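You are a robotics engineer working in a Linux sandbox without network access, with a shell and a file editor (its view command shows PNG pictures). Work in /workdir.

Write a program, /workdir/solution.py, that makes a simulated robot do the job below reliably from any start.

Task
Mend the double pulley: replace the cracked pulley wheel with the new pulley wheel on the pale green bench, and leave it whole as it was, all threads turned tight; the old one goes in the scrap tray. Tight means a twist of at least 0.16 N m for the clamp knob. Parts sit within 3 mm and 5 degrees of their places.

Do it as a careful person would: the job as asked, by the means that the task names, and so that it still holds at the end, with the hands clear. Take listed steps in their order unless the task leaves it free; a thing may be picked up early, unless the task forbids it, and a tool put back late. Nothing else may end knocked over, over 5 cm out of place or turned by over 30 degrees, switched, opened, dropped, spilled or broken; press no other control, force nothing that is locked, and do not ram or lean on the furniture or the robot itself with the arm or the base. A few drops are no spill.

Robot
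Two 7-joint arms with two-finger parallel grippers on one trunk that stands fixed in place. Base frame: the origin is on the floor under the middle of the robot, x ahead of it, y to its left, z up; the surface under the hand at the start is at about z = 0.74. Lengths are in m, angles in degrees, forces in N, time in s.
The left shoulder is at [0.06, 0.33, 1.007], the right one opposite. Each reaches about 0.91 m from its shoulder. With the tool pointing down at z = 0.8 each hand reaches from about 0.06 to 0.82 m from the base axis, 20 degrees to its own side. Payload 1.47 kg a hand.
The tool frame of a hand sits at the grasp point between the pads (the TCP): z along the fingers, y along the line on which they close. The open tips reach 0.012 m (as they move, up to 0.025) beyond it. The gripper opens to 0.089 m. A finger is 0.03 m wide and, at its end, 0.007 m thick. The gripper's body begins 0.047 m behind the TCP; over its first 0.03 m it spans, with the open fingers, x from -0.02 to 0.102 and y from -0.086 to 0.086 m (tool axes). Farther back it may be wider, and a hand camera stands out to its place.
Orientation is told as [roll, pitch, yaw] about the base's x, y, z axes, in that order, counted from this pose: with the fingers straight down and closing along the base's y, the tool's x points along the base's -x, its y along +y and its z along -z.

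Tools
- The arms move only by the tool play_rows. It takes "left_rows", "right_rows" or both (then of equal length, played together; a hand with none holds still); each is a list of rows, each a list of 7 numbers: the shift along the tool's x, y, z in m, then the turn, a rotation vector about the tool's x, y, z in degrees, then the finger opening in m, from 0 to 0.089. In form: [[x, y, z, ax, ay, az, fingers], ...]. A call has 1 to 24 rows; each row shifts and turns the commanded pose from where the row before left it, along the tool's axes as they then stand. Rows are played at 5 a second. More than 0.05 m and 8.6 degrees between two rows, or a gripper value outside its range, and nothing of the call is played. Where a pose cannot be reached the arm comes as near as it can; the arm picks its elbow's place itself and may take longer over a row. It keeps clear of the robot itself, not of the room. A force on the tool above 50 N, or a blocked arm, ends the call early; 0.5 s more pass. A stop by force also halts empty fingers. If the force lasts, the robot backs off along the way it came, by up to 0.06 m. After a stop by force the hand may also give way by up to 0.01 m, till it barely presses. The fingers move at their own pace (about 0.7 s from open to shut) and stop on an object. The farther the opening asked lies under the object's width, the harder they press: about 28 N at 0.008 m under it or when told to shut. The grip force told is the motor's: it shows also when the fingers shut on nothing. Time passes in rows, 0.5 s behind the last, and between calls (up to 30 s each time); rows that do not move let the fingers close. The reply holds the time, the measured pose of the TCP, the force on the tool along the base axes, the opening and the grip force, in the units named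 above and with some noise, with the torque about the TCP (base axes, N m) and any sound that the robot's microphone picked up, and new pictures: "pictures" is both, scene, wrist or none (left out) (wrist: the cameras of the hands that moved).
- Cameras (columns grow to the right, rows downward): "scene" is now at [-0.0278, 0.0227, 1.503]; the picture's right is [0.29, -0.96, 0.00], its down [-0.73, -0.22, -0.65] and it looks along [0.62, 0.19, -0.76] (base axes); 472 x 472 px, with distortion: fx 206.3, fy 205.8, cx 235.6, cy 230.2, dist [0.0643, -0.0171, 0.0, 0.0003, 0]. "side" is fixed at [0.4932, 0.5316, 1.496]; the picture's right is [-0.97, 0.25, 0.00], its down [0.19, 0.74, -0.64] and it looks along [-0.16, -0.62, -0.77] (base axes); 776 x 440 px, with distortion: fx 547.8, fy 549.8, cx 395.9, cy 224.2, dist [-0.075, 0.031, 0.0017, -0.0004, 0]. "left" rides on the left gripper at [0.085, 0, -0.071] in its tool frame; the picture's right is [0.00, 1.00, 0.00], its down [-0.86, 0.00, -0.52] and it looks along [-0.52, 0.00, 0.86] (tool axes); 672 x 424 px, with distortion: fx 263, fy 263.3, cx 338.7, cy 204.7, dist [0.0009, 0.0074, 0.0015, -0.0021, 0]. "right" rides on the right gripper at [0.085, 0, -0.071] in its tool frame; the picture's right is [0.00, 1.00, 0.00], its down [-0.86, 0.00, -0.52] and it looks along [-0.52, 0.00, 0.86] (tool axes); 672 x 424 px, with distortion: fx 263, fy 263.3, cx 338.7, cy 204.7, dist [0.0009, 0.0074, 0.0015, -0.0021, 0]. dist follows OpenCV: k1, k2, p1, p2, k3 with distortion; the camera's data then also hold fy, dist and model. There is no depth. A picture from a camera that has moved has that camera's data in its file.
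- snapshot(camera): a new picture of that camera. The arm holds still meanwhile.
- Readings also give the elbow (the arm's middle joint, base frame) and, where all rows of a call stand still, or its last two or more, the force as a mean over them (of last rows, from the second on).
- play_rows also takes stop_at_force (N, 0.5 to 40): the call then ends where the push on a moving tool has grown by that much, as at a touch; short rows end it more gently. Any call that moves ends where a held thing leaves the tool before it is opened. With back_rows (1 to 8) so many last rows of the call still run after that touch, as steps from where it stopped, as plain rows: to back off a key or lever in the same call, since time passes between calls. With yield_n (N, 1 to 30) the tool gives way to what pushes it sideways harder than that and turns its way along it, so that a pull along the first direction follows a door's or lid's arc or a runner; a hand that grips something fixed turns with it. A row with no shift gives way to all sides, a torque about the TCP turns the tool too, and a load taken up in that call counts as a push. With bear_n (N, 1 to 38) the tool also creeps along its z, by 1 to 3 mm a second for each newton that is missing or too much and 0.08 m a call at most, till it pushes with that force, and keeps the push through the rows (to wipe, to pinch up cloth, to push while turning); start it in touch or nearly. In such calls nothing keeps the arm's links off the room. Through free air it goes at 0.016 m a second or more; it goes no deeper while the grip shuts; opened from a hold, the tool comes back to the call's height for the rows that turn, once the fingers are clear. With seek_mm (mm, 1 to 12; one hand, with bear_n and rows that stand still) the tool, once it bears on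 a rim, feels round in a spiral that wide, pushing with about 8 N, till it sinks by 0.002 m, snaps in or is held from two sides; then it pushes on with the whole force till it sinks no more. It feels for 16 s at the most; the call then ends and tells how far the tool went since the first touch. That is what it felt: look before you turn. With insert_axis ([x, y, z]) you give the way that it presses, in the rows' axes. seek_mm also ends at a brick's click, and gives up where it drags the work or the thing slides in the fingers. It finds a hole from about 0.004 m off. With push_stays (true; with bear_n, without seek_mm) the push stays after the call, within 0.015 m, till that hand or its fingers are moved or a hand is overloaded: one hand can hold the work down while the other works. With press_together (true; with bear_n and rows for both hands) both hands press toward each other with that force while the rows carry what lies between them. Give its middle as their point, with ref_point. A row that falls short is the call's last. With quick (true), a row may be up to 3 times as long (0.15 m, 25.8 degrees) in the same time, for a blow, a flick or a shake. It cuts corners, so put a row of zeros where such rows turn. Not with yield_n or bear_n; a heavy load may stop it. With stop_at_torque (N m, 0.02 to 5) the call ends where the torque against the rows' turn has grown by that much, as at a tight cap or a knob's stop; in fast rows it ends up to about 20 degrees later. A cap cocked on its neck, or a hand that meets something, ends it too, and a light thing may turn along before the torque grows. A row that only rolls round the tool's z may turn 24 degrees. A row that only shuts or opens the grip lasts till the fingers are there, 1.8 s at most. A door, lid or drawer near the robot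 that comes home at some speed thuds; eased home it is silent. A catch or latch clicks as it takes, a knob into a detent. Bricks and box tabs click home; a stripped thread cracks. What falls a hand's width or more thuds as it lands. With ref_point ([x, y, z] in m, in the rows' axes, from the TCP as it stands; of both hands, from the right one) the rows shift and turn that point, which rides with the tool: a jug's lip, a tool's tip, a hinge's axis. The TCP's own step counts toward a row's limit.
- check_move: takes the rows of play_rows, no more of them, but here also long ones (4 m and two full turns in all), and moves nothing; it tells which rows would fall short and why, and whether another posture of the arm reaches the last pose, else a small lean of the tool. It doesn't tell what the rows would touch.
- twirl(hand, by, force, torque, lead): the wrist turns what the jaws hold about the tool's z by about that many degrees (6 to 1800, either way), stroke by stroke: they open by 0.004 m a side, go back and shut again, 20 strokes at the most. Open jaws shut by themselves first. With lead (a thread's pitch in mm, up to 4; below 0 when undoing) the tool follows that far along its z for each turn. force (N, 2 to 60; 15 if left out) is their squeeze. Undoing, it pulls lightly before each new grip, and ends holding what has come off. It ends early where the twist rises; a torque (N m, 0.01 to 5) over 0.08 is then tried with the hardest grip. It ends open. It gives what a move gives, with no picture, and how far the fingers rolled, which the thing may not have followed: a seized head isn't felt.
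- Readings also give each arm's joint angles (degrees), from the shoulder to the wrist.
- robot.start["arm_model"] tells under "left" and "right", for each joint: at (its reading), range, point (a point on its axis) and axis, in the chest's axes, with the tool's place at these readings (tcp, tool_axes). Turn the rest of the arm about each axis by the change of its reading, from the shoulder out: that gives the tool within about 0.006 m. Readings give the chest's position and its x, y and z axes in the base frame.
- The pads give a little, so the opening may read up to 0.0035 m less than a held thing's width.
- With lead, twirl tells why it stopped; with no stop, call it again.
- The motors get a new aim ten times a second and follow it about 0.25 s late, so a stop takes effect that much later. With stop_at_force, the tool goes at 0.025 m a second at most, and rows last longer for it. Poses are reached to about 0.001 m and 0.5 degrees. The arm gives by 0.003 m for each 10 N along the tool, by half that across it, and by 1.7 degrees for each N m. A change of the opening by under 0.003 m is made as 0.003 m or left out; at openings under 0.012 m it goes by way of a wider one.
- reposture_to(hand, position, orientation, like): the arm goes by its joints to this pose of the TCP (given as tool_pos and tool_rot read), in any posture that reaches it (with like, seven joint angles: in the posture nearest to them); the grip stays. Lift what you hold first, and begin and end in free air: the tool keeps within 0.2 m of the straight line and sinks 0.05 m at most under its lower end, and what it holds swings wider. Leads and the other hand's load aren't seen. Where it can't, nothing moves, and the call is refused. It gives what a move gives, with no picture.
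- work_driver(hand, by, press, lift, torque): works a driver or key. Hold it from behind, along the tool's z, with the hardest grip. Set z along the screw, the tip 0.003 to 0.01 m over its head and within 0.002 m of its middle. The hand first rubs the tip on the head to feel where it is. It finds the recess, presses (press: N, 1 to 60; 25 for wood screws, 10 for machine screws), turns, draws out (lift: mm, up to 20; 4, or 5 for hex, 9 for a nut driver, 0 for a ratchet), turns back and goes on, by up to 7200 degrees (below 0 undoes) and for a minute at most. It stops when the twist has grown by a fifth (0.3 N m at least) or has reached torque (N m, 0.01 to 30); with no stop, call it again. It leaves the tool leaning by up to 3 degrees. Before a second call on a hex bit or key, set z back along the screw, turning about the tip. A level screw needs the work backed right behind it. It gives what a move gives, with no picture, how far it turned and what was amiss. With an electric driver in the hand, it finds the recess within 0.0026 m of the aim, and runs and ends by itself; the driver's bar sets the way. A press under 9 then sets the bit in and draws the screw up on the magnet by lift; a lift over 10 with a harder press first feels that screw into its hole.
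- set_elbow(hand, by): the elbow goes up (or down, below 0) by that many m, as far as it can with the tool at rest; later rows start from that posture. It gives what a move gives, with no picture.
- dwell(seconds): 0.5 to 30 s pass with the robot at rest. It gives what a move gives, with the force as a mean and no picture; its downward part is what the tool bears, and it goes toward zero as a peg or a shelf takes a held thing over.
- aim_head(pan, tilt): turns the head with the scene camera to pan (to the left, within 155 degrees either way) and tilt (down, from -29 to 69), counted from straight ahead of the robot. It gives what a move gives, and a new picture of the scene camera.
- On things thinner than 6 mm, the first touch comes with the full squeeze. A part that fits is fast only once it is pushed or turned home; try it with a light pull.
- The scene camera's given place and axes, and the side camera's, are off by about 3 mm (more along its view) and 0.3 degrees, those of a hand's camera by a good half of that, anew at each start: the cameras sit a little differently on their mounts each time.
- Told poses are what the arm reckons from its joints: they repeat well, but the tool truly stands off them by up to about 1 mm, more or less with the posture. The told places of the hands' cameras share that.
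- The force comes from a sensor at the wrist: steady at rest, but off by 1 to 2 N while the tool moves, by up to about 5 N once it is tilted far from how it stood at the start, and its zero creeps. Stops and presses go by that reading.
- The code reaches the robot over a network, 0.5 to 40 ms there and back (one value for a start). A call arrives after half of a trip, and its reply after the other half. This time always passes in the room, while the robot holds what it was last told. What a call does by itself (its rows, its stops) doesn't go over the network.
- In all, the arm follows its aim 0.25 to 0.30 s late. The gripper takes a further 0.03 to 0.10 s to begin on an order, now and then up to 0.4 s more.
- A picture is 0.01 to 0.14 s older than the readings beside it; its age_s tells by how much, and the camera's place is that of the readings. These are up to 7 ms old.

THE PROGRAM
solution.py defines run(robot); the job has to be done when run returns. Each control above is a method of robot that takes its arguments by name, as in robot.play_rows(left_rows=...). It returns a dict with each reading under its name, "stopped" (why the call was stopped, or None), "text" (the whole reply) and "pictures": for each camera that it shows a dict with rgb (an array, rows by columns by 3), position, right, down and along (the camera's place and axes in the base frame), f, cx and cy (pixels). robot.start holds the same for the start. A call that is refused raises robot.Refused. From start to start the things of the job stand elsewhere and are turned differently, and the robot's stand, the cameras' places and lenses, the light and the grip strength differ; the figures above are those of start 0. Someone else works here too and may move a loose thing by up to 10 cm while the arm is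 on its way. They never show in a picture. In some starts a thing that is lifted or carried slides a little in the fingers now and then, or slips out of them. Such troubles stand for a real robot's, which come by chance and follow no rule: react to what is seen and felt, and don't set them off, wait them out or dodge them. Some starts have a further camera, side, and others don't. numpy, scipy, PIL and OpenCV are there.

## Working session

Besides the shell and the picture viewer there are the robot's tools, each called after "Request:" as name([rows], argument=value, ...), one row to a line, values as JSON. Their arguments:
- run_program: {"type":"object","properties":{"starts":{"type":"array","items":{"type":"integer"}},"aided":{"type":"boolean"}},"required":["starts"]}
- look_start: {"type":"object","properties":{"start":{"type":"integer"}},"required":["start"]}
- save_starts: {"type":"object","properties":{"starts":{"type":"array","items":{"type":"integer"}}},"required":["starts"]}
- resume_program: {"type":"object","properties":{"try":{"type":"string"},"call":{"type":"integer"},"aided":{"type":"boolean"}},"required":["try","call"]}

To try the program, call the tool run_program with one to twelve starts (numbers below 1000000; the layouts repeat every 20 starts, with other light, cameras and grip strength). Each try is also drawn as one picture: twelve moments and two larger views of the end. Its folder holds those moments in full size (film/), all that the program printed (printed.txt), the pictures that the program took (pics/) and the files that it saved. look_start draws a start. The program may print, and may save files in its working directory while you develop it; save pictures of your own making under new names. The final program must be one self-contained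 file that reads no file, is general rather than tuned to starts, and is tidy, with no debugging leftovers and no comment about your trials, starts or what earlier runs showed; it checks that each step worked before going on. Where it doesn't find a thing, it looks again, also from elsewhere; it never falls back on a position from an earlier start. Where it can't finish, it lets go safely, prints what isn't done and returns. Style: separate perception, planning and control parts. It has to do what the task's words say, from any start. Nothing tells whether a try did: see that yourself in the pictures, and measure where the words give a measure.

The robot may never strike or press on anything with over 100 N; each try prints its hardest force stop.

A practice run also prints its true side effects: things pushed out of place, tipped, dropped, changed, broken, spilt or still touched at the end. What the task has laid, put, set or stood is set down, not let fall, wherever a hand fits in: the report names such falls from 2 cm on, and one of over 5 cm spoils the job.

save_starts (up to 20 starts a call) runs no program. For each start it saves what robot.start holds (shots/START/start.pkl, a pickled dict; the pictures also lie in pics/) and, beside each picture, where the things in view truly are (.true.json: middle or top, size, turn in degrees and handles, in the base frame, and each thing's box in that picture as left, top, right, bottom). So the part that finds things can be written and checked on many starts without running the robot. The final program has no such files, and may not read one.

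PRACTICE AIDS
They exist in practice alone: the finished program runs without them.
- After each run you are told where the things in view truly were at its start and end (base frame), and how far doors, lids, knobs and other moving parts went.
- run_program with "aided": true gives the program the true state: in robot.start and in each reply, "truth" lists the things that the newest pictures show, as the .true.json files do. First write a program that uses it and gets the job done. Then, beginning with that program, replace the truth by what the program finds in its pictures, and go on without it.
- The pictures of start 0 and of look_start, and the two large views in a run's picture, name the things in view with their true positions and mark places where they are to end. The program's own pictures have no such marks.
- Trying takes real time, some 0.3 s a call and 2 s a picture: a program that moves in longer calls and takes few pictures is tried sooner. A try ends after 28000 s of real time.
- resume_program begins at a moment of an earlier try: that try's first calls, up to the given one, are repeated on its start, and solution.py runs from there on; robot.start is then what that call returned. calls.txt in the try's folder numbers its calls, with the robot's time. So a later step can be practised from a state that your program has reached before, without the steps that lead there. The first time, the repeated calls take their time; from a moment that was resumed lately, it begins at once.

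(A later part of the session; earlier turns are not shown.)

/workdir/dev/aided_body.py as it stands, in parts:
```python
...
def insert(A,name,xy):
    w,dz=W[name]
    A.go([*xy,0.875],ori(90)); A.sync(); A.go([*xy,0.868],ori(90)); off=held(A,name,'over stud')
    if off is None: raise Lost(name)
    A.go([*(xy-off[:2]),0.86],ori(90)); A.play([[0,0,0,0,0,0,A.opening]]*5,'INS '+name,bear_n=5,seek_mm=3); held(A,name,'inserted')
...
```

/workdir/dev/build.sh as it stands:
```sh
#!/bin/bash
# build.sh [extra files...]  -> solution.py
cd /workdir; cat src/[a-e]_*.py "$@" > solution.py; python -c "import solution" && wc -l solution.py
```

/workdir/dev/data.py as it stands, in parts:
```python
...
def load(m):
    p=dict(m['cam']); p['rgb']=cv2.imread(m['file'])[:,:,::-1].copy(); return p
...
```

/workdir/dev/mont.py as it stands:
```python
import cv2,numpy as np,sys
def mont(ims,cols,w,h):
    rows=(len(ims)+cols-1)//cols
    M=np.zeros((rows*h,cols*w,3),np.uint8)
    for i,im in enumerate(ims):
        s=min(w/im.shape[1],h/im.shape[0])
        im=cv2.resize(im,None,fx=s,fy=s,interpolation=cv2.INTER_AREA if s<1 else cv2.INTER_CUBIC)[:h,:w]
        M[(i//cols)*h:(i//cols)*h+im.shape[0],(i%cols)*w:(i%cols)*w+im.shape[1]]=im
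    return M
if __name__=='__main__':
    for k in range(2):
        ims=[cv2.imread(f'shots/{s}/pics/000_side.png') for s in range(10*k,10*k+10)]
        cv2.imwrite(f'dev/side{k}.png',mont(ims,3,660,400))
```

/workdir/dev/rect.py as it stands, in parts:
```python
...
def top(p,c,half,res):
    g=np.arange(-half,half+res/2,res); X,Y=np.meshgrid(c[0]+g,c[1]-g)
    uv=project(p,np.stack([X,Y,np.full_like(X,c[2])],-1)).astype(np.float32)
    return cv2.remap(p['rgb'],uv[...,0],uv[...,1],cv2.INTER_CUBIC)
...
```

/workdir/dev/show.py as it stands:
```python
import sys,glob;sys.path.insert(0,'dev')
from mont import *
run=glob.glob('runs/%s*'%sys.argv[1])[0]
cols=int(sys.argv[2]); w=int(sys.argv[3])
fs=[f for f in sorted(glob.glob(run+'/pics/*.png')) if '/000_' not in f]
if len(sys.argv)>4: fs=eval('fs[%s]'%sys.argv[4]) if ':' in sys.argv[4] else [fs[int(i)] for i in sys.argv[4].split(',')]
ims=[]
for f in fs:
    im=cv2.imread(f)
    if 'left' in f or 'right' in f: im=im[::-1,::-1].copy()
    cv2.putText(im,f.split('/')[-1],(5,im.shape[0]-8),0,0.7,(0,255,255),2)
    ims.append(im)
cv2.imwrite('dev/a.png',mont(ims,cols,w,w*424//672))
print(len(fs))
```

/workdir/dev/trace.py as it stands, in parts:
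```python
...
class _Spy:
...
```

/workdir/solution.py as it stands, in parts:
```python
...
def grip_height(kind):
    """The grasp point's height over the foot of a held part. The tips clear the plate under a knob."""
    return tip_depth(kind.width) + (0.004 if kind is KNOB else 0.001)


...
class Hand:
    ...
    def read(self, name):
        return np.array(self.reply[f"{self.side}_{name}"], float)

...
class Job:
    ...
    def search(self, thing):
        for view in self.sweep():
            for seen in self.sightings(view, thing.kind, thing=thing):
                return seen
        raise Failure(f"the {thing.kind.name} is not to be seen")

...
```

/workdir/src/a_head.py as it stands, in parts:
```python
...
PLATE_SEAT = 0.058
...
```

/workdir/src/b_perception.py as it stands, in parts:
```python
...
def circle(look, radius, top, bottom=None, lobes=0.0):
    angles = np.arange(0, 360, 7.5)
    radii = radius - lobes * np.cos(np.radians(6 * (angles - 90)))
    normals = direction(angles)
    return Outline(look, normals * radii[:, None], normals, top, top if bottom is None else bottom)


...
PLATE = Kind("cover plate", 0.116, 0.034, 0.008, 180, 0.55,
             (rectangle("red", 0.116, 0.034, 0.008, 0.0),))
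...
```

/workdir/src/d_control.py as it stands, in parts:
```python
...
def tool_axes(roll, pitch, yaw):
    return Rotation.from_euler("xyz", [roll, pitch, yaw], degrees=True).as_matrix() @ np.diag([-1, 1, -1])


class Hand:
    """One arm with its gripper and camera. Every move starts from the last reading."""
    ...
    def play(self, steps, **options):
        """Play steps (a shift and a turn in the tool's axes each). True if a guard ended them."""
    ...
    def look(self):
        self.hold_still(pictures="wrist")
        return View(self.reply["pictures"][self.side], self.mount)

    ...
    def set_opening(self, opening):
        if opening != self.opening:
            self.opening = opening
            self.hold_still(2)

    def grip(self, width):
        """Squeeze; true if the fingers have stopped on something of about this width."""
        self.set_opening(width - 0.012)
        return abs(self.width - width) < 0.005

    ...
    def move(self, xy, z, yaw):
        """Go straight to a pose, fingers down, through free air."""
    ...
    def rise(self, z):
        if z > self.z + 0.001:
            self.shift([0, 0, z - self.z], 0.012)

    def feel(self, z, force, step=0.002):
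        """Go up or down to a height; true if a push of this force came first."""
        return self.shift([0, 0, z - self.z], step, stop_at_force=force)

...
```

View /workdir/dev/a.png

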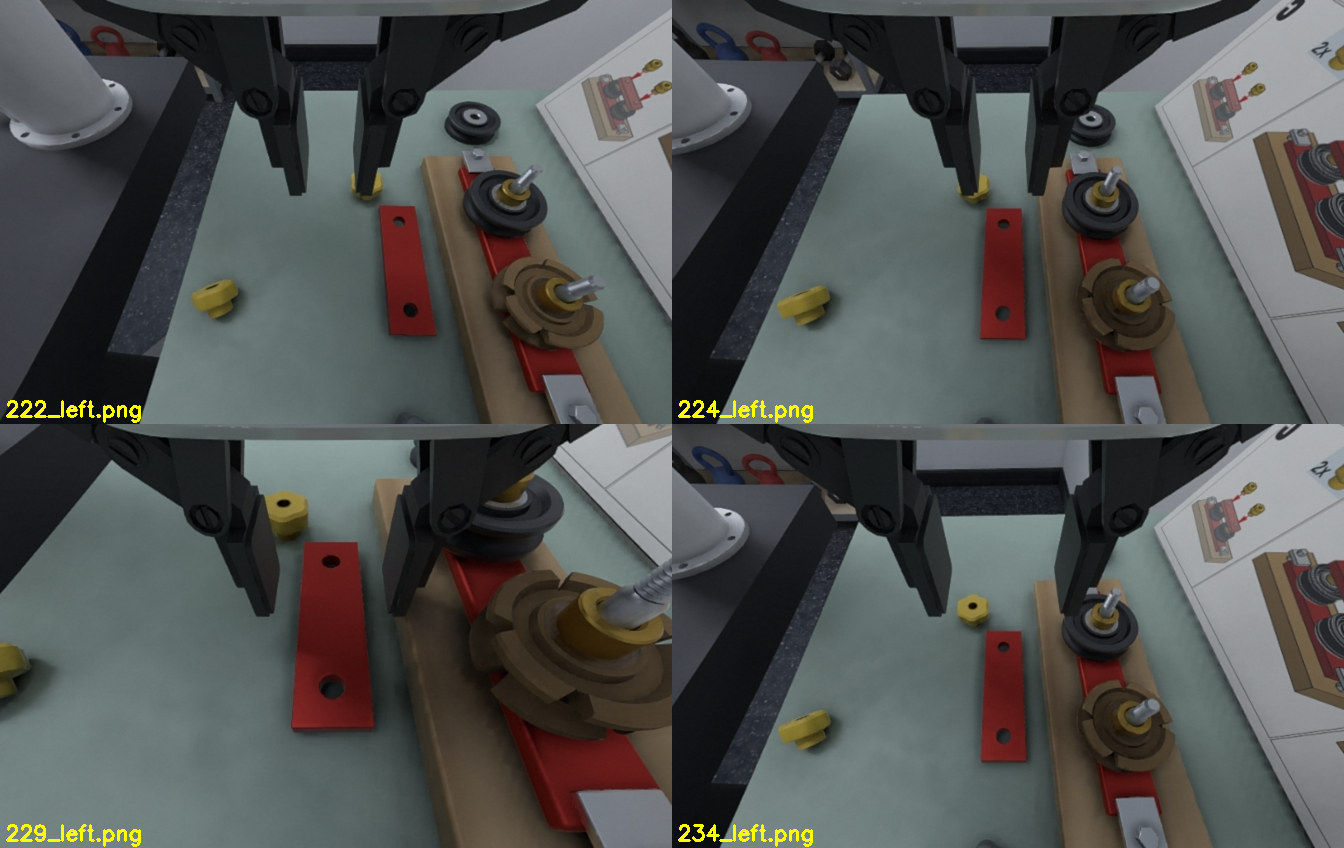

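```bash
cd /workdir && grep -n "free_spot \[" runs/015_start30/printed.txt; cat > dev/slide.py <<'E'
import sys,glob,re
sys.path.insert(0,'.')
import solution as S
K={k.name:k for k in (S.KNOB,S.SPACER,S.PLATE,S.NEW_WHEEL,S.OLD_WHEEL)}
for run in sorted(sum([glob.glob('runs/%s*'%a) for a in sys.argv[1:]],[])):
    L=open(run+'/printed.txt').read().split('\n'); out=[]; cur=None
    for l in L:
        m=re.search(r'> set_down \(\.,<([a-z ]+) \[',l)
        if m: cur=K[m.group(1)]
        if cur and '_force=3' in l:
            z=float(re.search(r'\[[-\d.]+, [-\d.]+, ([\d.]+)\]',l).group(1))
            out.append('%s %.1f'%(cur.name.split()[-1],1e3*(z-.74-S.grip_height(cur)-(.004 if cur is S.OLD_WHEEL else 0)))); cur=None
    print(run,out)
E
python dev/slide.py 015 014
```

```text
157:#   < free_spot [0.412 0.13 ]
240:#   < free_spot [0.412 0.21 ]
273:#   < free_spot [0.332 0.13 ]
runs/014_start31 ['knob -0.1', 'knob 0.1', 'plate 0.1', 'spacer -0.1', 'wheel 1.4']
runs/015_start16 ['knob 0.3', 'knob -0.2', 'plate -0.1', 'spacer -0.6', 'wheel 1.3']
runs/015_start21 ['knob -0.7', 'knob -0.7', 'plate -0.1', 'spacer 0.1', 'wheel -0.2']
runs/015_start23 ['knob -0.2', 'knob -0.3', 'plate -0.1', 'spacer -0.4', 'wheel -0.1']
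runs/015_start24 ['knob -0.1', 'knob 0.4', 'plate -0.5', 'spacer -0.5', 'wheel 0.3']
runs/015_start25 ['knob -3.2', 'knob -1.7', 'plate 0.3', 'spacer 0.1', 'wheel -0.2']
runs/015_start26 ['knob -0.3', 'knob -0.6', 'plate -0.4', 'spacer 0.2', 'wheel -0.7']
runs/015_start29 ['knob -0.5', 'knob -1.8', 'plate -0.5', 'spacer 0.7', 'wheel 0.9']
runs/015_start30 ['knob -0.4', 'knob -0.0']
runs/015_start37 ['knob -0.5', 'knob -0.4', 'plate -0.4', 'spacer -1.0', 'wheel 0.8']
runs/015_start38 ['knob -0.0', 'knob -0.7', 'plate 0.3', 'spacer -0.1', 'wheel -0.9']
```

```bash
cd /workdir && grep -n -A12 "> set_down (.,<clamp" runs/015_start25/printed.txt | cut -c1-200; grep -n "TRUTH" runs/015_start25/printed.txt | grep clamp | tail -12 | cut -c1-250; head -30 runs/015_start25/calls.txt | cut -c1-250
```

```text
158:#   > set_down (.,<clamp knob [0.4706 0.1196] y209 f0.0741 stud>,[0.364 0.086],90.0000) 
159-#    > route (.,(0.4709,0.1195,208.8000),(0.3640,0.0860,90.0000),0.0276,<clamp knob [0.4706 0.1196] y209 f0.0741 stud>) 
160-#    < route (([ 0.364  0.086 90.   ]),0.8758)
161-96 play t_rows=2 t 156.8 [0.4719, 0.1196, 0.8767] [-0.1, -0.3, -151.2] F [-0.2, 0.3, -0.1] T -0.01 w 0.0276 J [-34, 52]  
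162-97 play t_rows=16 t 160.6 [0.3633, 0.0856, 0.8741] [-0.2, 0.0, 90.1] F [-0.3, 0.1, -0.3] T 0.01 w 0.0276 J [-31, -46]  
163-98 set_ hand=left by=0.2 t 161.4 [0.3637, 0.0858, 0.8741] [-0.2, 0.1, 90.2] F [0.0, 0.2, -0.2] T 0.01 w 0.0276 J [-31, -46]  SHORT
164-99 play t_rows=3 t 162.6 [0.3645, 0.0866, 0.8136] [-0.1, -0.3, 89.9] F [-0.2, 0.0, -0.1] T -0.01 w 0.0276 J [-31, -52]  
165-100 play t_rows=9 _force=5 t 164.9 [0.3636, 0.0867, 0.7812] [-0.1, -0.3, 89.9] F [-0.5, 0.2, -0.2] T 0.0 w 0.0276 J [-30, -56]  
166-101 play t_rows=11 _force=3 t 167.6 [0.3638, 0.0866, 0.7655] [-0.1, -0.3, 89.9] F [-0.2, 0.2, 0.4] T -0.01 w 0.0276 J [-28, -59] STOP stopped in row 11 (left hand): the force on the tool changed b
167-102 dwel econds=0.5 t 168.6 [0.3638, 0.0866, 0.7655] [-0.1, -0.3, 89.9] F [-0.16, 0.08, 0.19] T -0.01 w 0.0276 J [-28, -59]  
168-103 play t_rows=2 t 169.8 [0.3638, 0.0866, 0.7655] [-0.1, -0.3, 89.9] F [-0.25, 0.02, 0.08] T -0.01 w 0.0396 J [-28, -59]  
169-104 play t_rows=5 t 171.3 [0.3644, 0.0874, 0.8188] [-0.2, -0.2, 89.9] F [-0.1, 0.1, 0.0] T -0.01 w 0.0396 J [-30, -51]  
170-#   < set_down True
--
244:#   > set_down (.,<clamp knob [0.4705 0.0394] y210 f0.0741 stud>,[0.364 0.17 ],90.0000) 
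245-#    > route (.,(0.4703,0.0390,210.0000),(0.3640,0.1700,90.0000),0.0276,<clamp knob [0.4705 0.0394] y210 f0.0741 stud>) 
246-#    < route (([ 0.364  0.17  90.   ]),0.8758)
247-168 play t_rows=2 t 274.9 [0.4706, 0.0386, 0.876] [-0.3, -0.1, -150.0] F [-0.5, 0.2, 0.0] T -0.02 w 0.0276 J [-60, 48]  
248-169 play t_rows=17 t 278.9 [0.3636, 0.1708, 0.8746] [-0.2, 0.1, 89.9] F [-0.5, -0.3, -0.2] T -0.01 w 0.0276 J [-59, -36]  
249-170 set_ hand=left by=0.2 t 280.1 [0.3636, 0.1707, 0.8746] [-0.1, 0.1, 90.0] F [-0.5, -0.4, 0.1] T -0.02 w 0.0276 J [-38, -49]  SHORT
250-171 play t_rows=3 t 281.2 [0.3644, 0.1696, 0.8142] [-0.1, 0.1, 90.1] F [-0.4, -0.1, -0.2] T -0.01 w 0.0276 J [-42, -53]  
251-172 play t_rows=9 _force=5 t 283.6 [0.3643, 0.17, 0.7808] [-0.1, 0.1, 90.1] F [-0.3, -0.3, 0.1] T -0.01 w 0.0276 J [-44, -61]  
252-173 play t_rows=10 _force=3 t 285.9 [0.3647, 0.1698, 0.767] [-0.1, 0.1, 90.0] F [-0.2, -0.4, 0.2] T 0.0 w 0.0276 J [-43, -66] STOP stopped in row 9 (left hand): the force on the tool changed by as
253-174 dwel econds=0.5 t 286.9 [0.3648, 0.1698, 0.767] [-0.1, 0.1, 90.0] F [-0.42, -0.3, 0.51] T -0.01 w 0.0276 J [-43, -66]  
254-175 play t_rows=2 t 288.1 [0.3648, 0.1698, 0.767] [-0.1, 0.1, 90.0] F [-0.37, -0.36, 0.34] T -0.01 w 0.0396 J [-43, -66]  
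255-176 play t_rows=5 t 289.6 [0.364, 0.1702, 0.8191] [-0.2, 0.1, 90.0] F [-0.3, -0.2, 0.4] T -0.01 w 0.0396 J [-41, -53]  
256-#   < set_down True
69:TRUTH [('cover pla', [0.47, 0.08, 0.802], -90.0, 0), ('pulley wh', [0.47, 0.12, 0.779], -90.0, 0), ('clamp kno', [0.47, 0.12, 0.817], -90.0, 0)]
72:TRUTH [('cover pla', [0.47, 0.08, 0.802], -90.0, 0), ('pulley wh', [0.47, 0.12, 0.779], -90.0, 0), ('clamp kno', [0.47, 0.12, 0.817], -90.0, 0)]
75:TRUTH [('cover pla', [0.47, 0.08, 0.802], -90.0, 0), ('pulley wh', [0.47, 0.12, 0.779], -90.0, 0), ('clamp kno', [0.47, 0.12, 0.817], -90.0, 0)]
78:TRUTH [('cover pla', [0.47, 0.08, 0.802], -90.0, 0), ('pulley wh', [0.47, 0.12, 0.779], -90.0, 0), ('clamp kno', [0.47, 0.12, 0.817], -90.0, 0)]
643:TRUTH [('clamp kno', [0.363, 0.087, 0.75], -30.0, 0)]
649:TRUTH [('clamp kno', [0.363, 0.087, 0.75], -30.0, 0)]
659:TRUTH [('clamp kno', [0.363, 0.087, 0.75], -30.0, 0)]
675:TRUTH [('cover pla', [0.471, 0.081, 0.802], -90.0, 0), ('pulley wh', [0.47, 0.12, 0.779], -90.0, 0), ('clamp kno', [0.47, 0.121, 0.857], -30.0, 1)]
798:TRUTH [('clamp kno', [0.364, 0.17, 0.75], -30.0, 0)]
804:TRUTH [('clamp kno', [0.364, 0.17, 0.75], -30.0, 0)]
814:TRUTH [('clamp kno', [0.364, 0.17, 0.75], -30.0, 0)]
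830:TRUTH [('cover pla', [0.471, 0.081, 0.802], -90.0, 0), ('pulley wh', [0.47, 0.04, 0.779], 129.0, 0), ('clamp kno', [0.469, 0.039, 0.858], -31.0, 0)]
1 2.9 s play_rows
2 4.4 s play_rows
3 5.2 s play_rows
4 11.3 s play_rows
5 12.1 s play_rows
6 15.3 s play_rows
7 16.0 s play_rows
8 19.9 s play_rows
9 21.4 s play_rows
10 22.2 s play_rows
11 22.9 s play_rows
12 27.5 s play_rows
13 28.5 s play_rows
14 30.0 s play_rows
15 32.4 s play_rows
16 33.1 s play_rows
17 35.6 s play_rows
18 36.3 s play_rows
19 37.9 s play_rows
20 38.7 s play_rows
21 41.9 s play_rows
22 42.7 s play_rows
23 43.9 s play_rows
24 44.6 s play_rows
25 46.0 s play_rows
26 46.8 s play_rows
27 49.3 s play_rows
28 50.0 s play_rows
29 53.3 s play_rows
30 54.0 s play_rows
```

```bash
cd /workdir && cat > dev/x1.py <<'E'

def run(robot):
    r = _Spy(robot); hand = Hand(r, 'left'); hand.opening = 0.05
    class J: pass
    _job[0] = J(); _job[0].hand = hand
    level = 0.7397 + grip_height(PLATE) - DEEPER
    hand.feel(level + PLATE_SEAT, 6, step=0.004)
    hand.grip(PLATE.width); hand.load = True
    print(hand.reply['left_grasp_force'])
    try:
        hand.feel(level + 0.0925, 25, step=0.005)
        hand.rise(0.8719 - DEEPER)
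        hand.move(np.array([0.332, 0.13]), 0.8719 - DEEPER, 90)
        hand.look()
        hand.move(np.array([0.45, 0.0]), 0.8719 - DEEPER, 90)
        hand.look()
        hand.move(np.array([0.332, 0.13]), 0.8719 - DEEPER, 90)
        hand.look()
    except Slipped:
        print('SLIPPED')
DEEPER = 0.007
E
dev/build.sh dev/trace.py dev/x1.py
```

```text
1141 solution.py
```

Request:
resume_program(try="015_start30", call=178, aided=true)

```text
start 30: the program ran to its end; ended at 313 s after 6 calls; force stops 0; side effects: none; picture: runs/016_start30/film.png
truly, at the start (base frame, m): cover plate middle [0.52, 0.13, 0.802], turned -90.0 degrees; pulley wheel middle [0.52, 0.17, 0.779], turned -90.0 degrees; pulley wheel middle [0.545, 0.306, 0.749], turned -99.0 degrees; clamp knob middle [0.52, 0.17, 0.817], turned -90.0 degrees; clamp knob middle [0.52, 0.09, 0.817], turned -90.0 degrees; cracked pulley wheel middle [0.52, 0.09, 0.779], turned -90.0 degrees; scrap tray top [0.455, -0.047, 0.744], turned -120.0 degrees; leaflet middle [0.732, 0.133, 0.873], turned -91.0 degrees; ribbed roller middle [0.402, -0.225, 0.768], turned -90.0 degrees; light switch rocker middle [0.834, 0.15, 1.143], turned to 7.0 degrees (shut -7.0, open 7.0); scrap tray middle [0.455, -0.047, 0.755], turned -120.0 degrees; ribbed roller middle [0.48, -0.225, 0.768], turned -90.0 degrees; knobbly roller middle [0.402, -0.295, 0.768], turned -90.0 degrees; smooth roller middle [0.558, -0.225, 0.768], turned -90.0 degrees; knobbly roller middle [0.48, -0.295, 0.768], turned -90.0 degrees; ribbed roller middle [0.558, -0.295, 0.768], turned -90.0 degrees
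truly, at the end (base frame, m): 
truly, parts that move: light switch rocker turns from -7 (shut) to 7 (open) degrees: 7 at the start, 7 to 7 on the way, 7 at the end
1 play t_rows=6 _force=6 t 305.6 [0.5204, 0.1302, 0.8155] [0.1, 0.2, 89.8] F [0.3, 0.3, 0.3] T -0.01 w 0.0497 J [-1, -67]  
2 play t_rows=2 t 306.8 [0.5198, 0.1302, 0.8154] [-0.1, 0.2, 89.8] F [0.61, 0.54, 0.4] T -0.01 w 0.0341 J [-1, -67]  
27.4
3 play t_rows=8 _force=25 t 309.0 [0.5201, 0.1304, 0.8507] [-0.2, 0.2, 89.8] F [0.4, 0.1, -0.4] T -0.02 w 0.0341 J [-1, -67]  
4 play t_rows=2 t 310.0 [0.5203, 0.1302, 0.8648] [-0.2, 0.2, 89.8] F [0.5, 0.3, -0.7] T -0.02 w 0.0341 J [-1, -67]  
5 play t_rows=7 t 311.6 [0.3709, 0.1304, 0.8653] [0.0, 0.3, 89.9] F [0.3, 0.3, 0.5] T -0.01 w 0.0216 J [4, -59] STOP stopped in row 6 (left hand): the held thing left the tool; the commanded pose is now the measured o 
6 dwel econds=0.5 t 312.6 [0.371, 0.1303, 0.8653] [0.2, 0.3, 89.9] F [0.51, 0.34, 0.42] T -0.02 w 0.0216 J [4, -59]  
SLIPPED
```

```bash
cd /workdir && cat > dev/x1.py <<'E'

def run(robot):
    r = _Spy(robot); hand = Hand(r, 'left'); hand.opening = 0.05
    class J: pass
    _job[0] = J(); _job[0].hand = hand
    hand.set_opening(0.0)
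    xy = np.array([0.4406, 0.131])
    for bear, d in ((3, (-0.03, 0)), (6, (0, -0.03)), (2, (-0.02, 0.0))):
        hand.move(xy, 0.79, 88)
        hand.feel(0.765, 3)
        along = np.array([*d, 0]) / 6 @ tool_axes(*hand.read("tool_rot"))
        hand.play([[*along, 0, 0, 0]] * 6, bear_n=bear)
        print(hand.reply['text'][:300])
        xy = hand.xy
        hand.rise(0.82)
        hand.look()
    print(hand.reply['truth'][0])
E
dev/build.sh dev/trace.py dev/x1.py
```

```text
1137 solution.py
```

Request:
resume_program(try="015_start30", call=194, aided=true)

```text
start 30: the program ran to its end; ended at 343 s after 16 calls; force stops 0; side effects: pulley knob is still touched; picture: runs/017_start30/film.png
truly, at the start (base frame, m): cover plate middle [0.52, 0.13, 0.802], turned -90.0 degrees; pulley wheel middle [0.52, 0.17, 0.779], turned -90.0 degrees; pulley wheel middle [0.545, 0.306, 0.749], turned -99.0 degrees; clamp knob middle [0.52, 0.17, 0.817], turned -90.0 degrees; clamp knob middle [0.52, 0.09, 0.817], turned -90.0 degrees; cracked pulley wheel middle [0.52, 0.09, 0.779], turned -90.0 degrees; scrap tray top [0.455, -0.047, 0.744], turned -120.0 degrees; leaflet middle [0.732, 0.133, 0.873], turned -91.0 degrees; ribbed roller middle [0.402, -0.225, 0.768], turned -90.0 degrees; light switch rocker middle [0.834, 0.15, 1.143], turned to 7.0 degrees (shut -7.0, open 7.0); scrap tray middle [0.455, -0.047, 0.755], turned -120.0 degrees; ribbed roller middle [0.48, -0.225, 0.768], turned -90.0 degrees; knobbly roller middle [0.402, -0.295, 0.768], turned -90.0 degrees; smooth roller middle [0.558, -0.225, 0.768], turned -90.0 degrees; knobbly roller middle [0.48, -0.295, 0.768], turned -90.0 degrees; ribbed roller middle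 [0.558, -0.295, 0.768], turned -90.0 degrees
truly, at the end (base frame, m): cover plate middle [0.362, 0.137, 0.744], turned -94.0 degrees; pulley wheel middle [0.52, 0.17, 0.779], turned -90.0 degrees; brass spacer middle [0.52, 0.17, 0.793], turned -90.0 degrees; pulley wheel middle [0.545, 0.306, 0.749], turned -99.0 degrees; brass spacer middle [0.52, 0.09, 0.793], turned -90.0 degrees; clamp knob middle [0.413, 0.21, 0.75], turned -30.0 degrees; clamp knob middle [0.396, 0.097, 0.787], turned -92.0 degrees; cracked pulley wheel middle [0.52, 0.09, 0.779], turned -90.0 degrees; scrap tray top [0.455, -0.047, 0.744], turned -120.0 degrees; scrap tray middle [0.455, -0.047, 0.755], turned -120.0 degrees; ribbed roller middle [0.402, -0.225, 0.768], turned -90.0 degrees; leaflet middle [0.732, 0.133, 0.873], turned -91.0 degrees; ribbed roller middle [0.48, -0.225, 0.768], turned -90.0 degrees; ribbed roller middle [0.402, -0.365, 0.768], turned -90.0 degrees; knobbly roller middle [0.402, -0.295, 0.768], turned -90.0 degrees; smooth roller middle [0.558, -0.225, 0.768], turned -90.0 degrees
truly, parts that move: light switch rocker turns from -7 (shut) to 7 (open) degrees: 7 at the start, 7 to 7 on the way, 7 at the end
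85] [-0.3, -0.3, 87.9] F [0.45, 0.36, 0.11] T -0.02 w 0.012 J [4, -62]  
TRUTH [('cover pla', [0.362, 0.137, 0.744], -94.0, 0), ('clamp kno', [0.414, 0.127, 0.785], -93.0, 90)]
7 play t_rows=1 t 331.9 [0.4105, 0.1304, 0.7902] [0.2, 0.2, 88.0] F [0.4, 0.4, 0.1] T -0.01 w 0.012 J [4, -62]  
8 play t_rows=13 _force=3 t 333.2 [0.4104, 0.1299, 0.7876] [0.2, 0.1, 87.9] F [0.3, 0.7, 0.7] T -0.01 w 0.012 J [4, -62] STOP stopped in row 4 (left hand): the force on the tool changed by as much as was asked; the commanded p 
9 play t_rows=6 bear_n=6 t 335.0 [0.4113, 0.1006, 0.7875] [-0.1, 0.2, 87.9] F [0.6, 2.8, 6.3] T 0.0 w 0.012 J [5, -58]  
t: 335.0
left_tool_pos: [0.4113, 0.1006, 0.7875]
left_tool_rot: [-0.1, 0.2, 87.9]
left_force: [0.6, 2.8, 6.3]
left_ft_torque: [-0.08, 0.01, 0.0]
left_grip_width: 0.012
left_grasp_force: 27.9
left_joint angles: [27.8, 9.5, 5.2, 139.5, -1.5, 30.9, -57.8]
left_elbow: [0.1459, 0.279, 1.2869]
right_tool_
10 play t_rows=3 t 336.3 [0.4099, 0.0998, 0.8167] [0.3, -0.2, 87.9] F [0.5, 0.6, 0.3] T -0.02 w 0.012 J [6, -58]  
11 play t_rows=1 ctures=wrist t 337.1 [0.4101, 0.0997, 0.8169] [0.3, -0.2, 87.9] F [0.43, 0.65, 0.31] T -0.01 w 0.012 J [6, -58]  
TRUTH [('clamp kno', [0.414, 0.096, 0.783], -92.0, 89)]
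12 play t_rows=1 t 337.9 [0.4117, 0.1008, 0.7901] [-0.3, 0.3, 87.9] F [0.5, 0.6, 0.1] T -0.02 w 0.012 J [6, -58]  
13 play t_rows=13 _force=3 t 339.2 [0.4117, 0.1005, 0.7875] [-0.3, 0.3, 87.9] F [0.5, 0.6, 0.8] T -0.01 w 0.012 J [6, -58] STOP stopped in row 4 (left hand): the force on the tool changed by as much as was asked; the commanded p 
14 play t_rows=6 bear_n=2 t 341.0 [0.3919, 0.1006, 0.7874] [-0.3, 0.2, 87.9] F [0.8, 0.7, 0.8] T -0.02 w 0.012 J [6, -56]  
t: 341.0
left_tool_pos: [0.3919, 0.1006, 0.7874]
left_tool_rot: [-0.3, 0.2, 87.9]
left_force: [0.8, 0.7, 0.8]
left_ft_torque: [-0.1, 0.08, -0.02]
left_grip_width: 0.012
left_grasp_force: 28.3
left_joint angles: [28.1, 7.0, 6.3, 143.1, -1.4, 29.7, -56.4]
left_elbow: [0.134, 0.2839, 1.2918]
right_tool
15 play t_rows=3 t 342.1 [0.3916, 0.101, 0.8201] [-0.3, 0.3, 87.9] F [0.3, 0.6, 0.2] T -0.02 w 0.012 J [7, -57]  
16 play t_rows=1 ctures=wrist t 342.9 [0.3918, 0.101, 0.82] [-0.3, 0.3, 87.9] F [0.36, 0.46, 0.18] T -0.02 w 0.012 J [7, -57]  
TRUTH [('cover pla', [0.362, 0.137, 0.744], -94.0, 0), ('clamp kno', [0.396, 0.097, 0.787], -92.0, 90)]
{'name': 'cover plate', 'centre': [0.362, 0.137, 0.744], 'size': [0.116, 0.034, 0.008], 'yaw': -94.0, 'tilt': 0, 'foot_top_z': [0.74, 0.748]}
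```

```bash
cd /workdir && head -8 runs/017_start30/printed.txt | cut -c1-200; ls runs/017_start30/pics | tail -8; python dev/show.py 017_start30 3 448 -4:
```

```text
1 play t_rows=2 t 325.1 [0.395, 0.1313, 0.7877] [0.2, -0.2, 88.5] F [0.63, 0.41, 0.79] T -0.01 w 0.012 J [4, -60]  
2 play t_rows=2 t 326.1 [0.4397, 0.131, 0.7896] [-0.2, -0.3, 87.9] F [0.5, 0.5, 0.1] T -0.01 w 0.012 J [3, -63]  
3 play t_rows=13 _force=3 t 327.4 [0.4402, 0.1312, 0.7877] [-0.3, -0.3, 87.9] F [0.2, 0.3, 0.8] T -0.02 w 0.012 J [3, -63] STOP stopped in row 4 (left hand): the force on the tool changed by as much a
4 play t_rows=6 bear_n=3 t 329.2 [0.4103, 0.1302, 0.7875] [-0.4, -0.2, 87.9] F [1.3, 0.6, 3.1] T -0.01 w 0.012 J [4, -61]  
t: 329.2
left_tool_pos: [0.4103, 0.1302, 0.7875]
left_tool_rot: [-0.4, -0.2, 87.9]
left_force: [1.3, 0.6, 3.1]
232_left.json
232_left.png
238_left.json
238_left.png
243_left.json
243_left.png
249_left.json
249_left.png
4
```

View /workdir/dev/a.png

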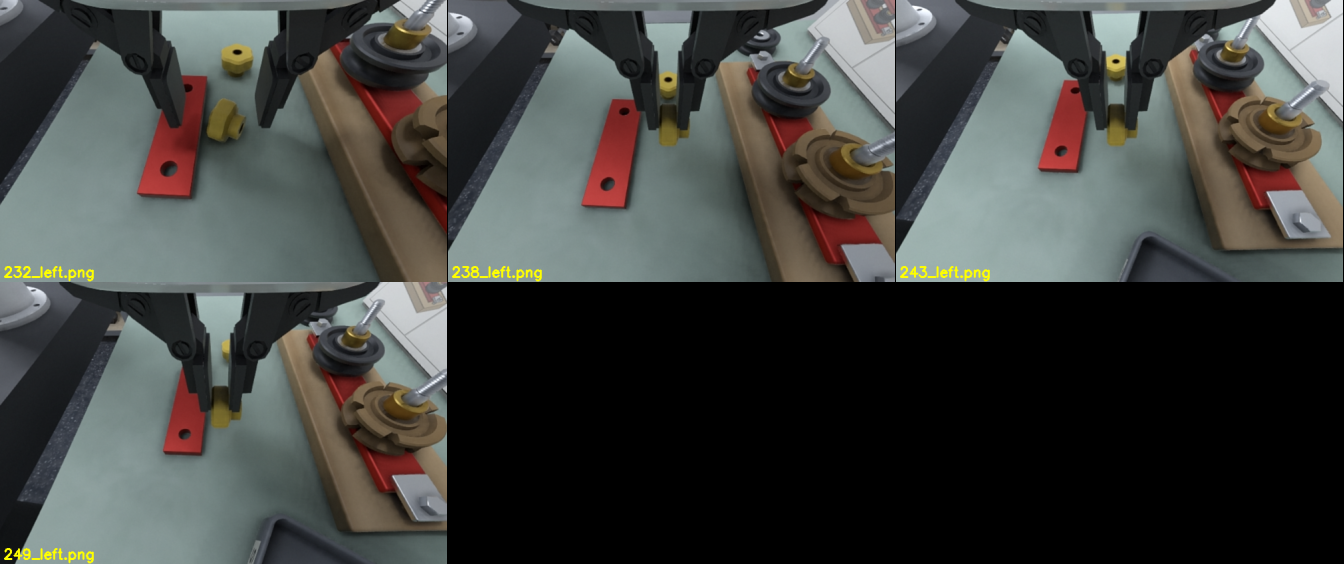

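```bash
cd /workdir && cp -r src dev/src_v1 && cat dev/ed.py && cat dev/rect.py && cat dev/data.py | head -40 && python -c "import scipy;print(scipy.__version__)"; nproc; cat runs/015_start30/pics/224_left.json | cut -c1-600
```

```text
class F:
    def __init__(s,k):
        import glob; s.p=glob.glob('/workdir/src/%s_*.py'%k)[0]; s.s=open(s.p).read()
    def rep(s,a,b):
        assert s.s.count(a)==1,(a,s.s.count(a)); s.s=s.s.replace(a,b); open(s.p,'w').write(s.s)
    def span(s,a,z,b):
        assert s.s.count(a)==1,(a,s.s.count(a)); i=s.s.index(a); j=s.s.index(z,i+1); s.s=s.s[:i]+b+s.s[j:]; open(s.p,'w').write(s.s)
import sys; sys.path.insert(0,'dev')
from data import *; from mont import mont
def project(p,P):
    A=np.array([p['right'],p['down'],p['along']]); q=(P-np.array(p['position']))@A.T
    x=q[...,0]/q[...,2]; y=q[...,1]/q[...,2]; k1,k2,p1,p2,k3=p['dist']; r=x*x+y*y; g=1+r*(k1+r*(k2+r*k3))
    return np.stack([p['f']*(x*g+2*p1*x*y+p2*(r+2*x*x))+p['cx'],p['fy']*(y*g+p1*(r+2*y*y)+2*p2*x*y)+p['cy']],-1)
def top(p,c,half,res):
    g=np.arange(-half,half+res/2,res); X,Y=np.meshgrid(c[0]+g,c[1]-g)
    uv=project(p,np.stack([X,Y,np.full_like(X,c[2])],-1)).astype(np.float32)
    return cv2.remap(p['rgb'],uv[...,0],uv[...,1],cv2.INTER_CUBIC)
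if __name__=='__main__':
    ims=[]
    for run in ['010_start2','010_start3','010_start4','010_start5','010_start11']:
        ms=run_pics('runs/'+run)
        for tag,k,name,half in [('knob90',0,'clamp knob',.025),('knoblow30',0,'clamp knob',.025),('near clamp knob',0,'clamp knob',.025),('held clamp knob over stud',0,'clamp knob',.025),('over brass spacer',1,'brass spacer',.02),('near brass spacer',1,'brass spacer',.02),('held brass spacer over stud',0,'brass spacer',.02),('near pulley wheel',0,'pulley wheel',.04),('near cracked pulley wheel',0,'cracked pulley wheel',.04)]:
            m=[m for m in ms if m['tag']==tag][k]; t=min([t for t in m['truth'] if t['name']==name],key=lambda t:np.linalg.norm(np.array(t['centre'])-m['pos']))
            im=top(load(m),[*t['centre'][:2],t['foot_top_z'][1]],half,half/100)[:,:,::-1].copy(); im=np.clip(im*1.4,0,255).astype(np.uint8)
            cv2.drawMarker(im,(100,100),(0,0,255),cv2.MARKER_CROSS,8)
            for r in range(5,int(half*1000),5): cv2.circle(im,(100+int(round(r/half/10)),100),1,(255,0,0),-1)
            ims.append(im)
    cv2.imwrite('dev/a.png',mont(ims,9,210,210))
import glob,json,pickle,cv2,numpy as np
def run_pics(run):
    fs=[f for f in sorted(glob.glob(run+'/pics/*.png'),key=lambda f:int(f.split('/')[-1].split('_')[0])) if '/000_' not in f]
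    ms=[json.loads(l[4:]) for l in open(run+'/printed.txt') if l.startswith('PIC ')]
    assert len(fs)==len(ms),(run,len(fs),len(ms))
    for f,m in zip(fs,ms): m['file']=f
    return ms
def load(m):
    p=dict(m['cam']); p['rgb']=cv2.imread(m['file'])[:,:,::-1].copy(); return p
def start(s):
    d=pickle.load(open(f'shots/{s}/start.pkl','rb')); T={}
    for f in glob.glob(f'shots/{s}/pics/*.true.json'):
        for t in json.load(open(f))['things']:
            if 'centre' in t: T[(t['name'],tuple(t['centre']))]=t
    return d,list(T.values())
1.16.1
2
{"position": [0.4391, 0.0449, 0.9596], "right": [-0.9998, 0.0198, -0.0018], "down": [0.0159, 0.8528, 0.5219], "along": [0.0118, 0.5218, -0.853], "f": 263.0, "cx": 338.7, "cy": 204.7, "fy": 263.3, "dist": [0.0009, 0.0074, 0.0015, -0.0021, 0], "model": "radial", "age_s": 0.024}
```

```bash
cd /workdir && python - <<'E'
import sys; sys.path.insert(0,'dev')
from rect import *
ims=[]
for f,z in (('224',.77),('224',.76),('222',.77)):
    p=json.load(open(f'runs/015_start30/pics/{f}_left.json')); p['rgb']=cv2.imread(f'runs/015_start30/pics/{f}_left.png')
    im=top(p,[.52,.13,z],.13,.0005)[:,130:390].copy(); im=np.clip(im*1.4,0,255).astype(np.uint8)
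    for k in range(-12,13):
        for j in range(-6,7): cv2.circle(im,(130+j*20,260+k*20),2 if k%5==0 and j%5==0 else 0,(255,255,0),-1)
    ims.append(cv2.resize(im,None,fx=1.5,fy=1.5))
cv2.imwrite('dev/a.png',np.hstack(ims))
E
```

```text
(no output)
```

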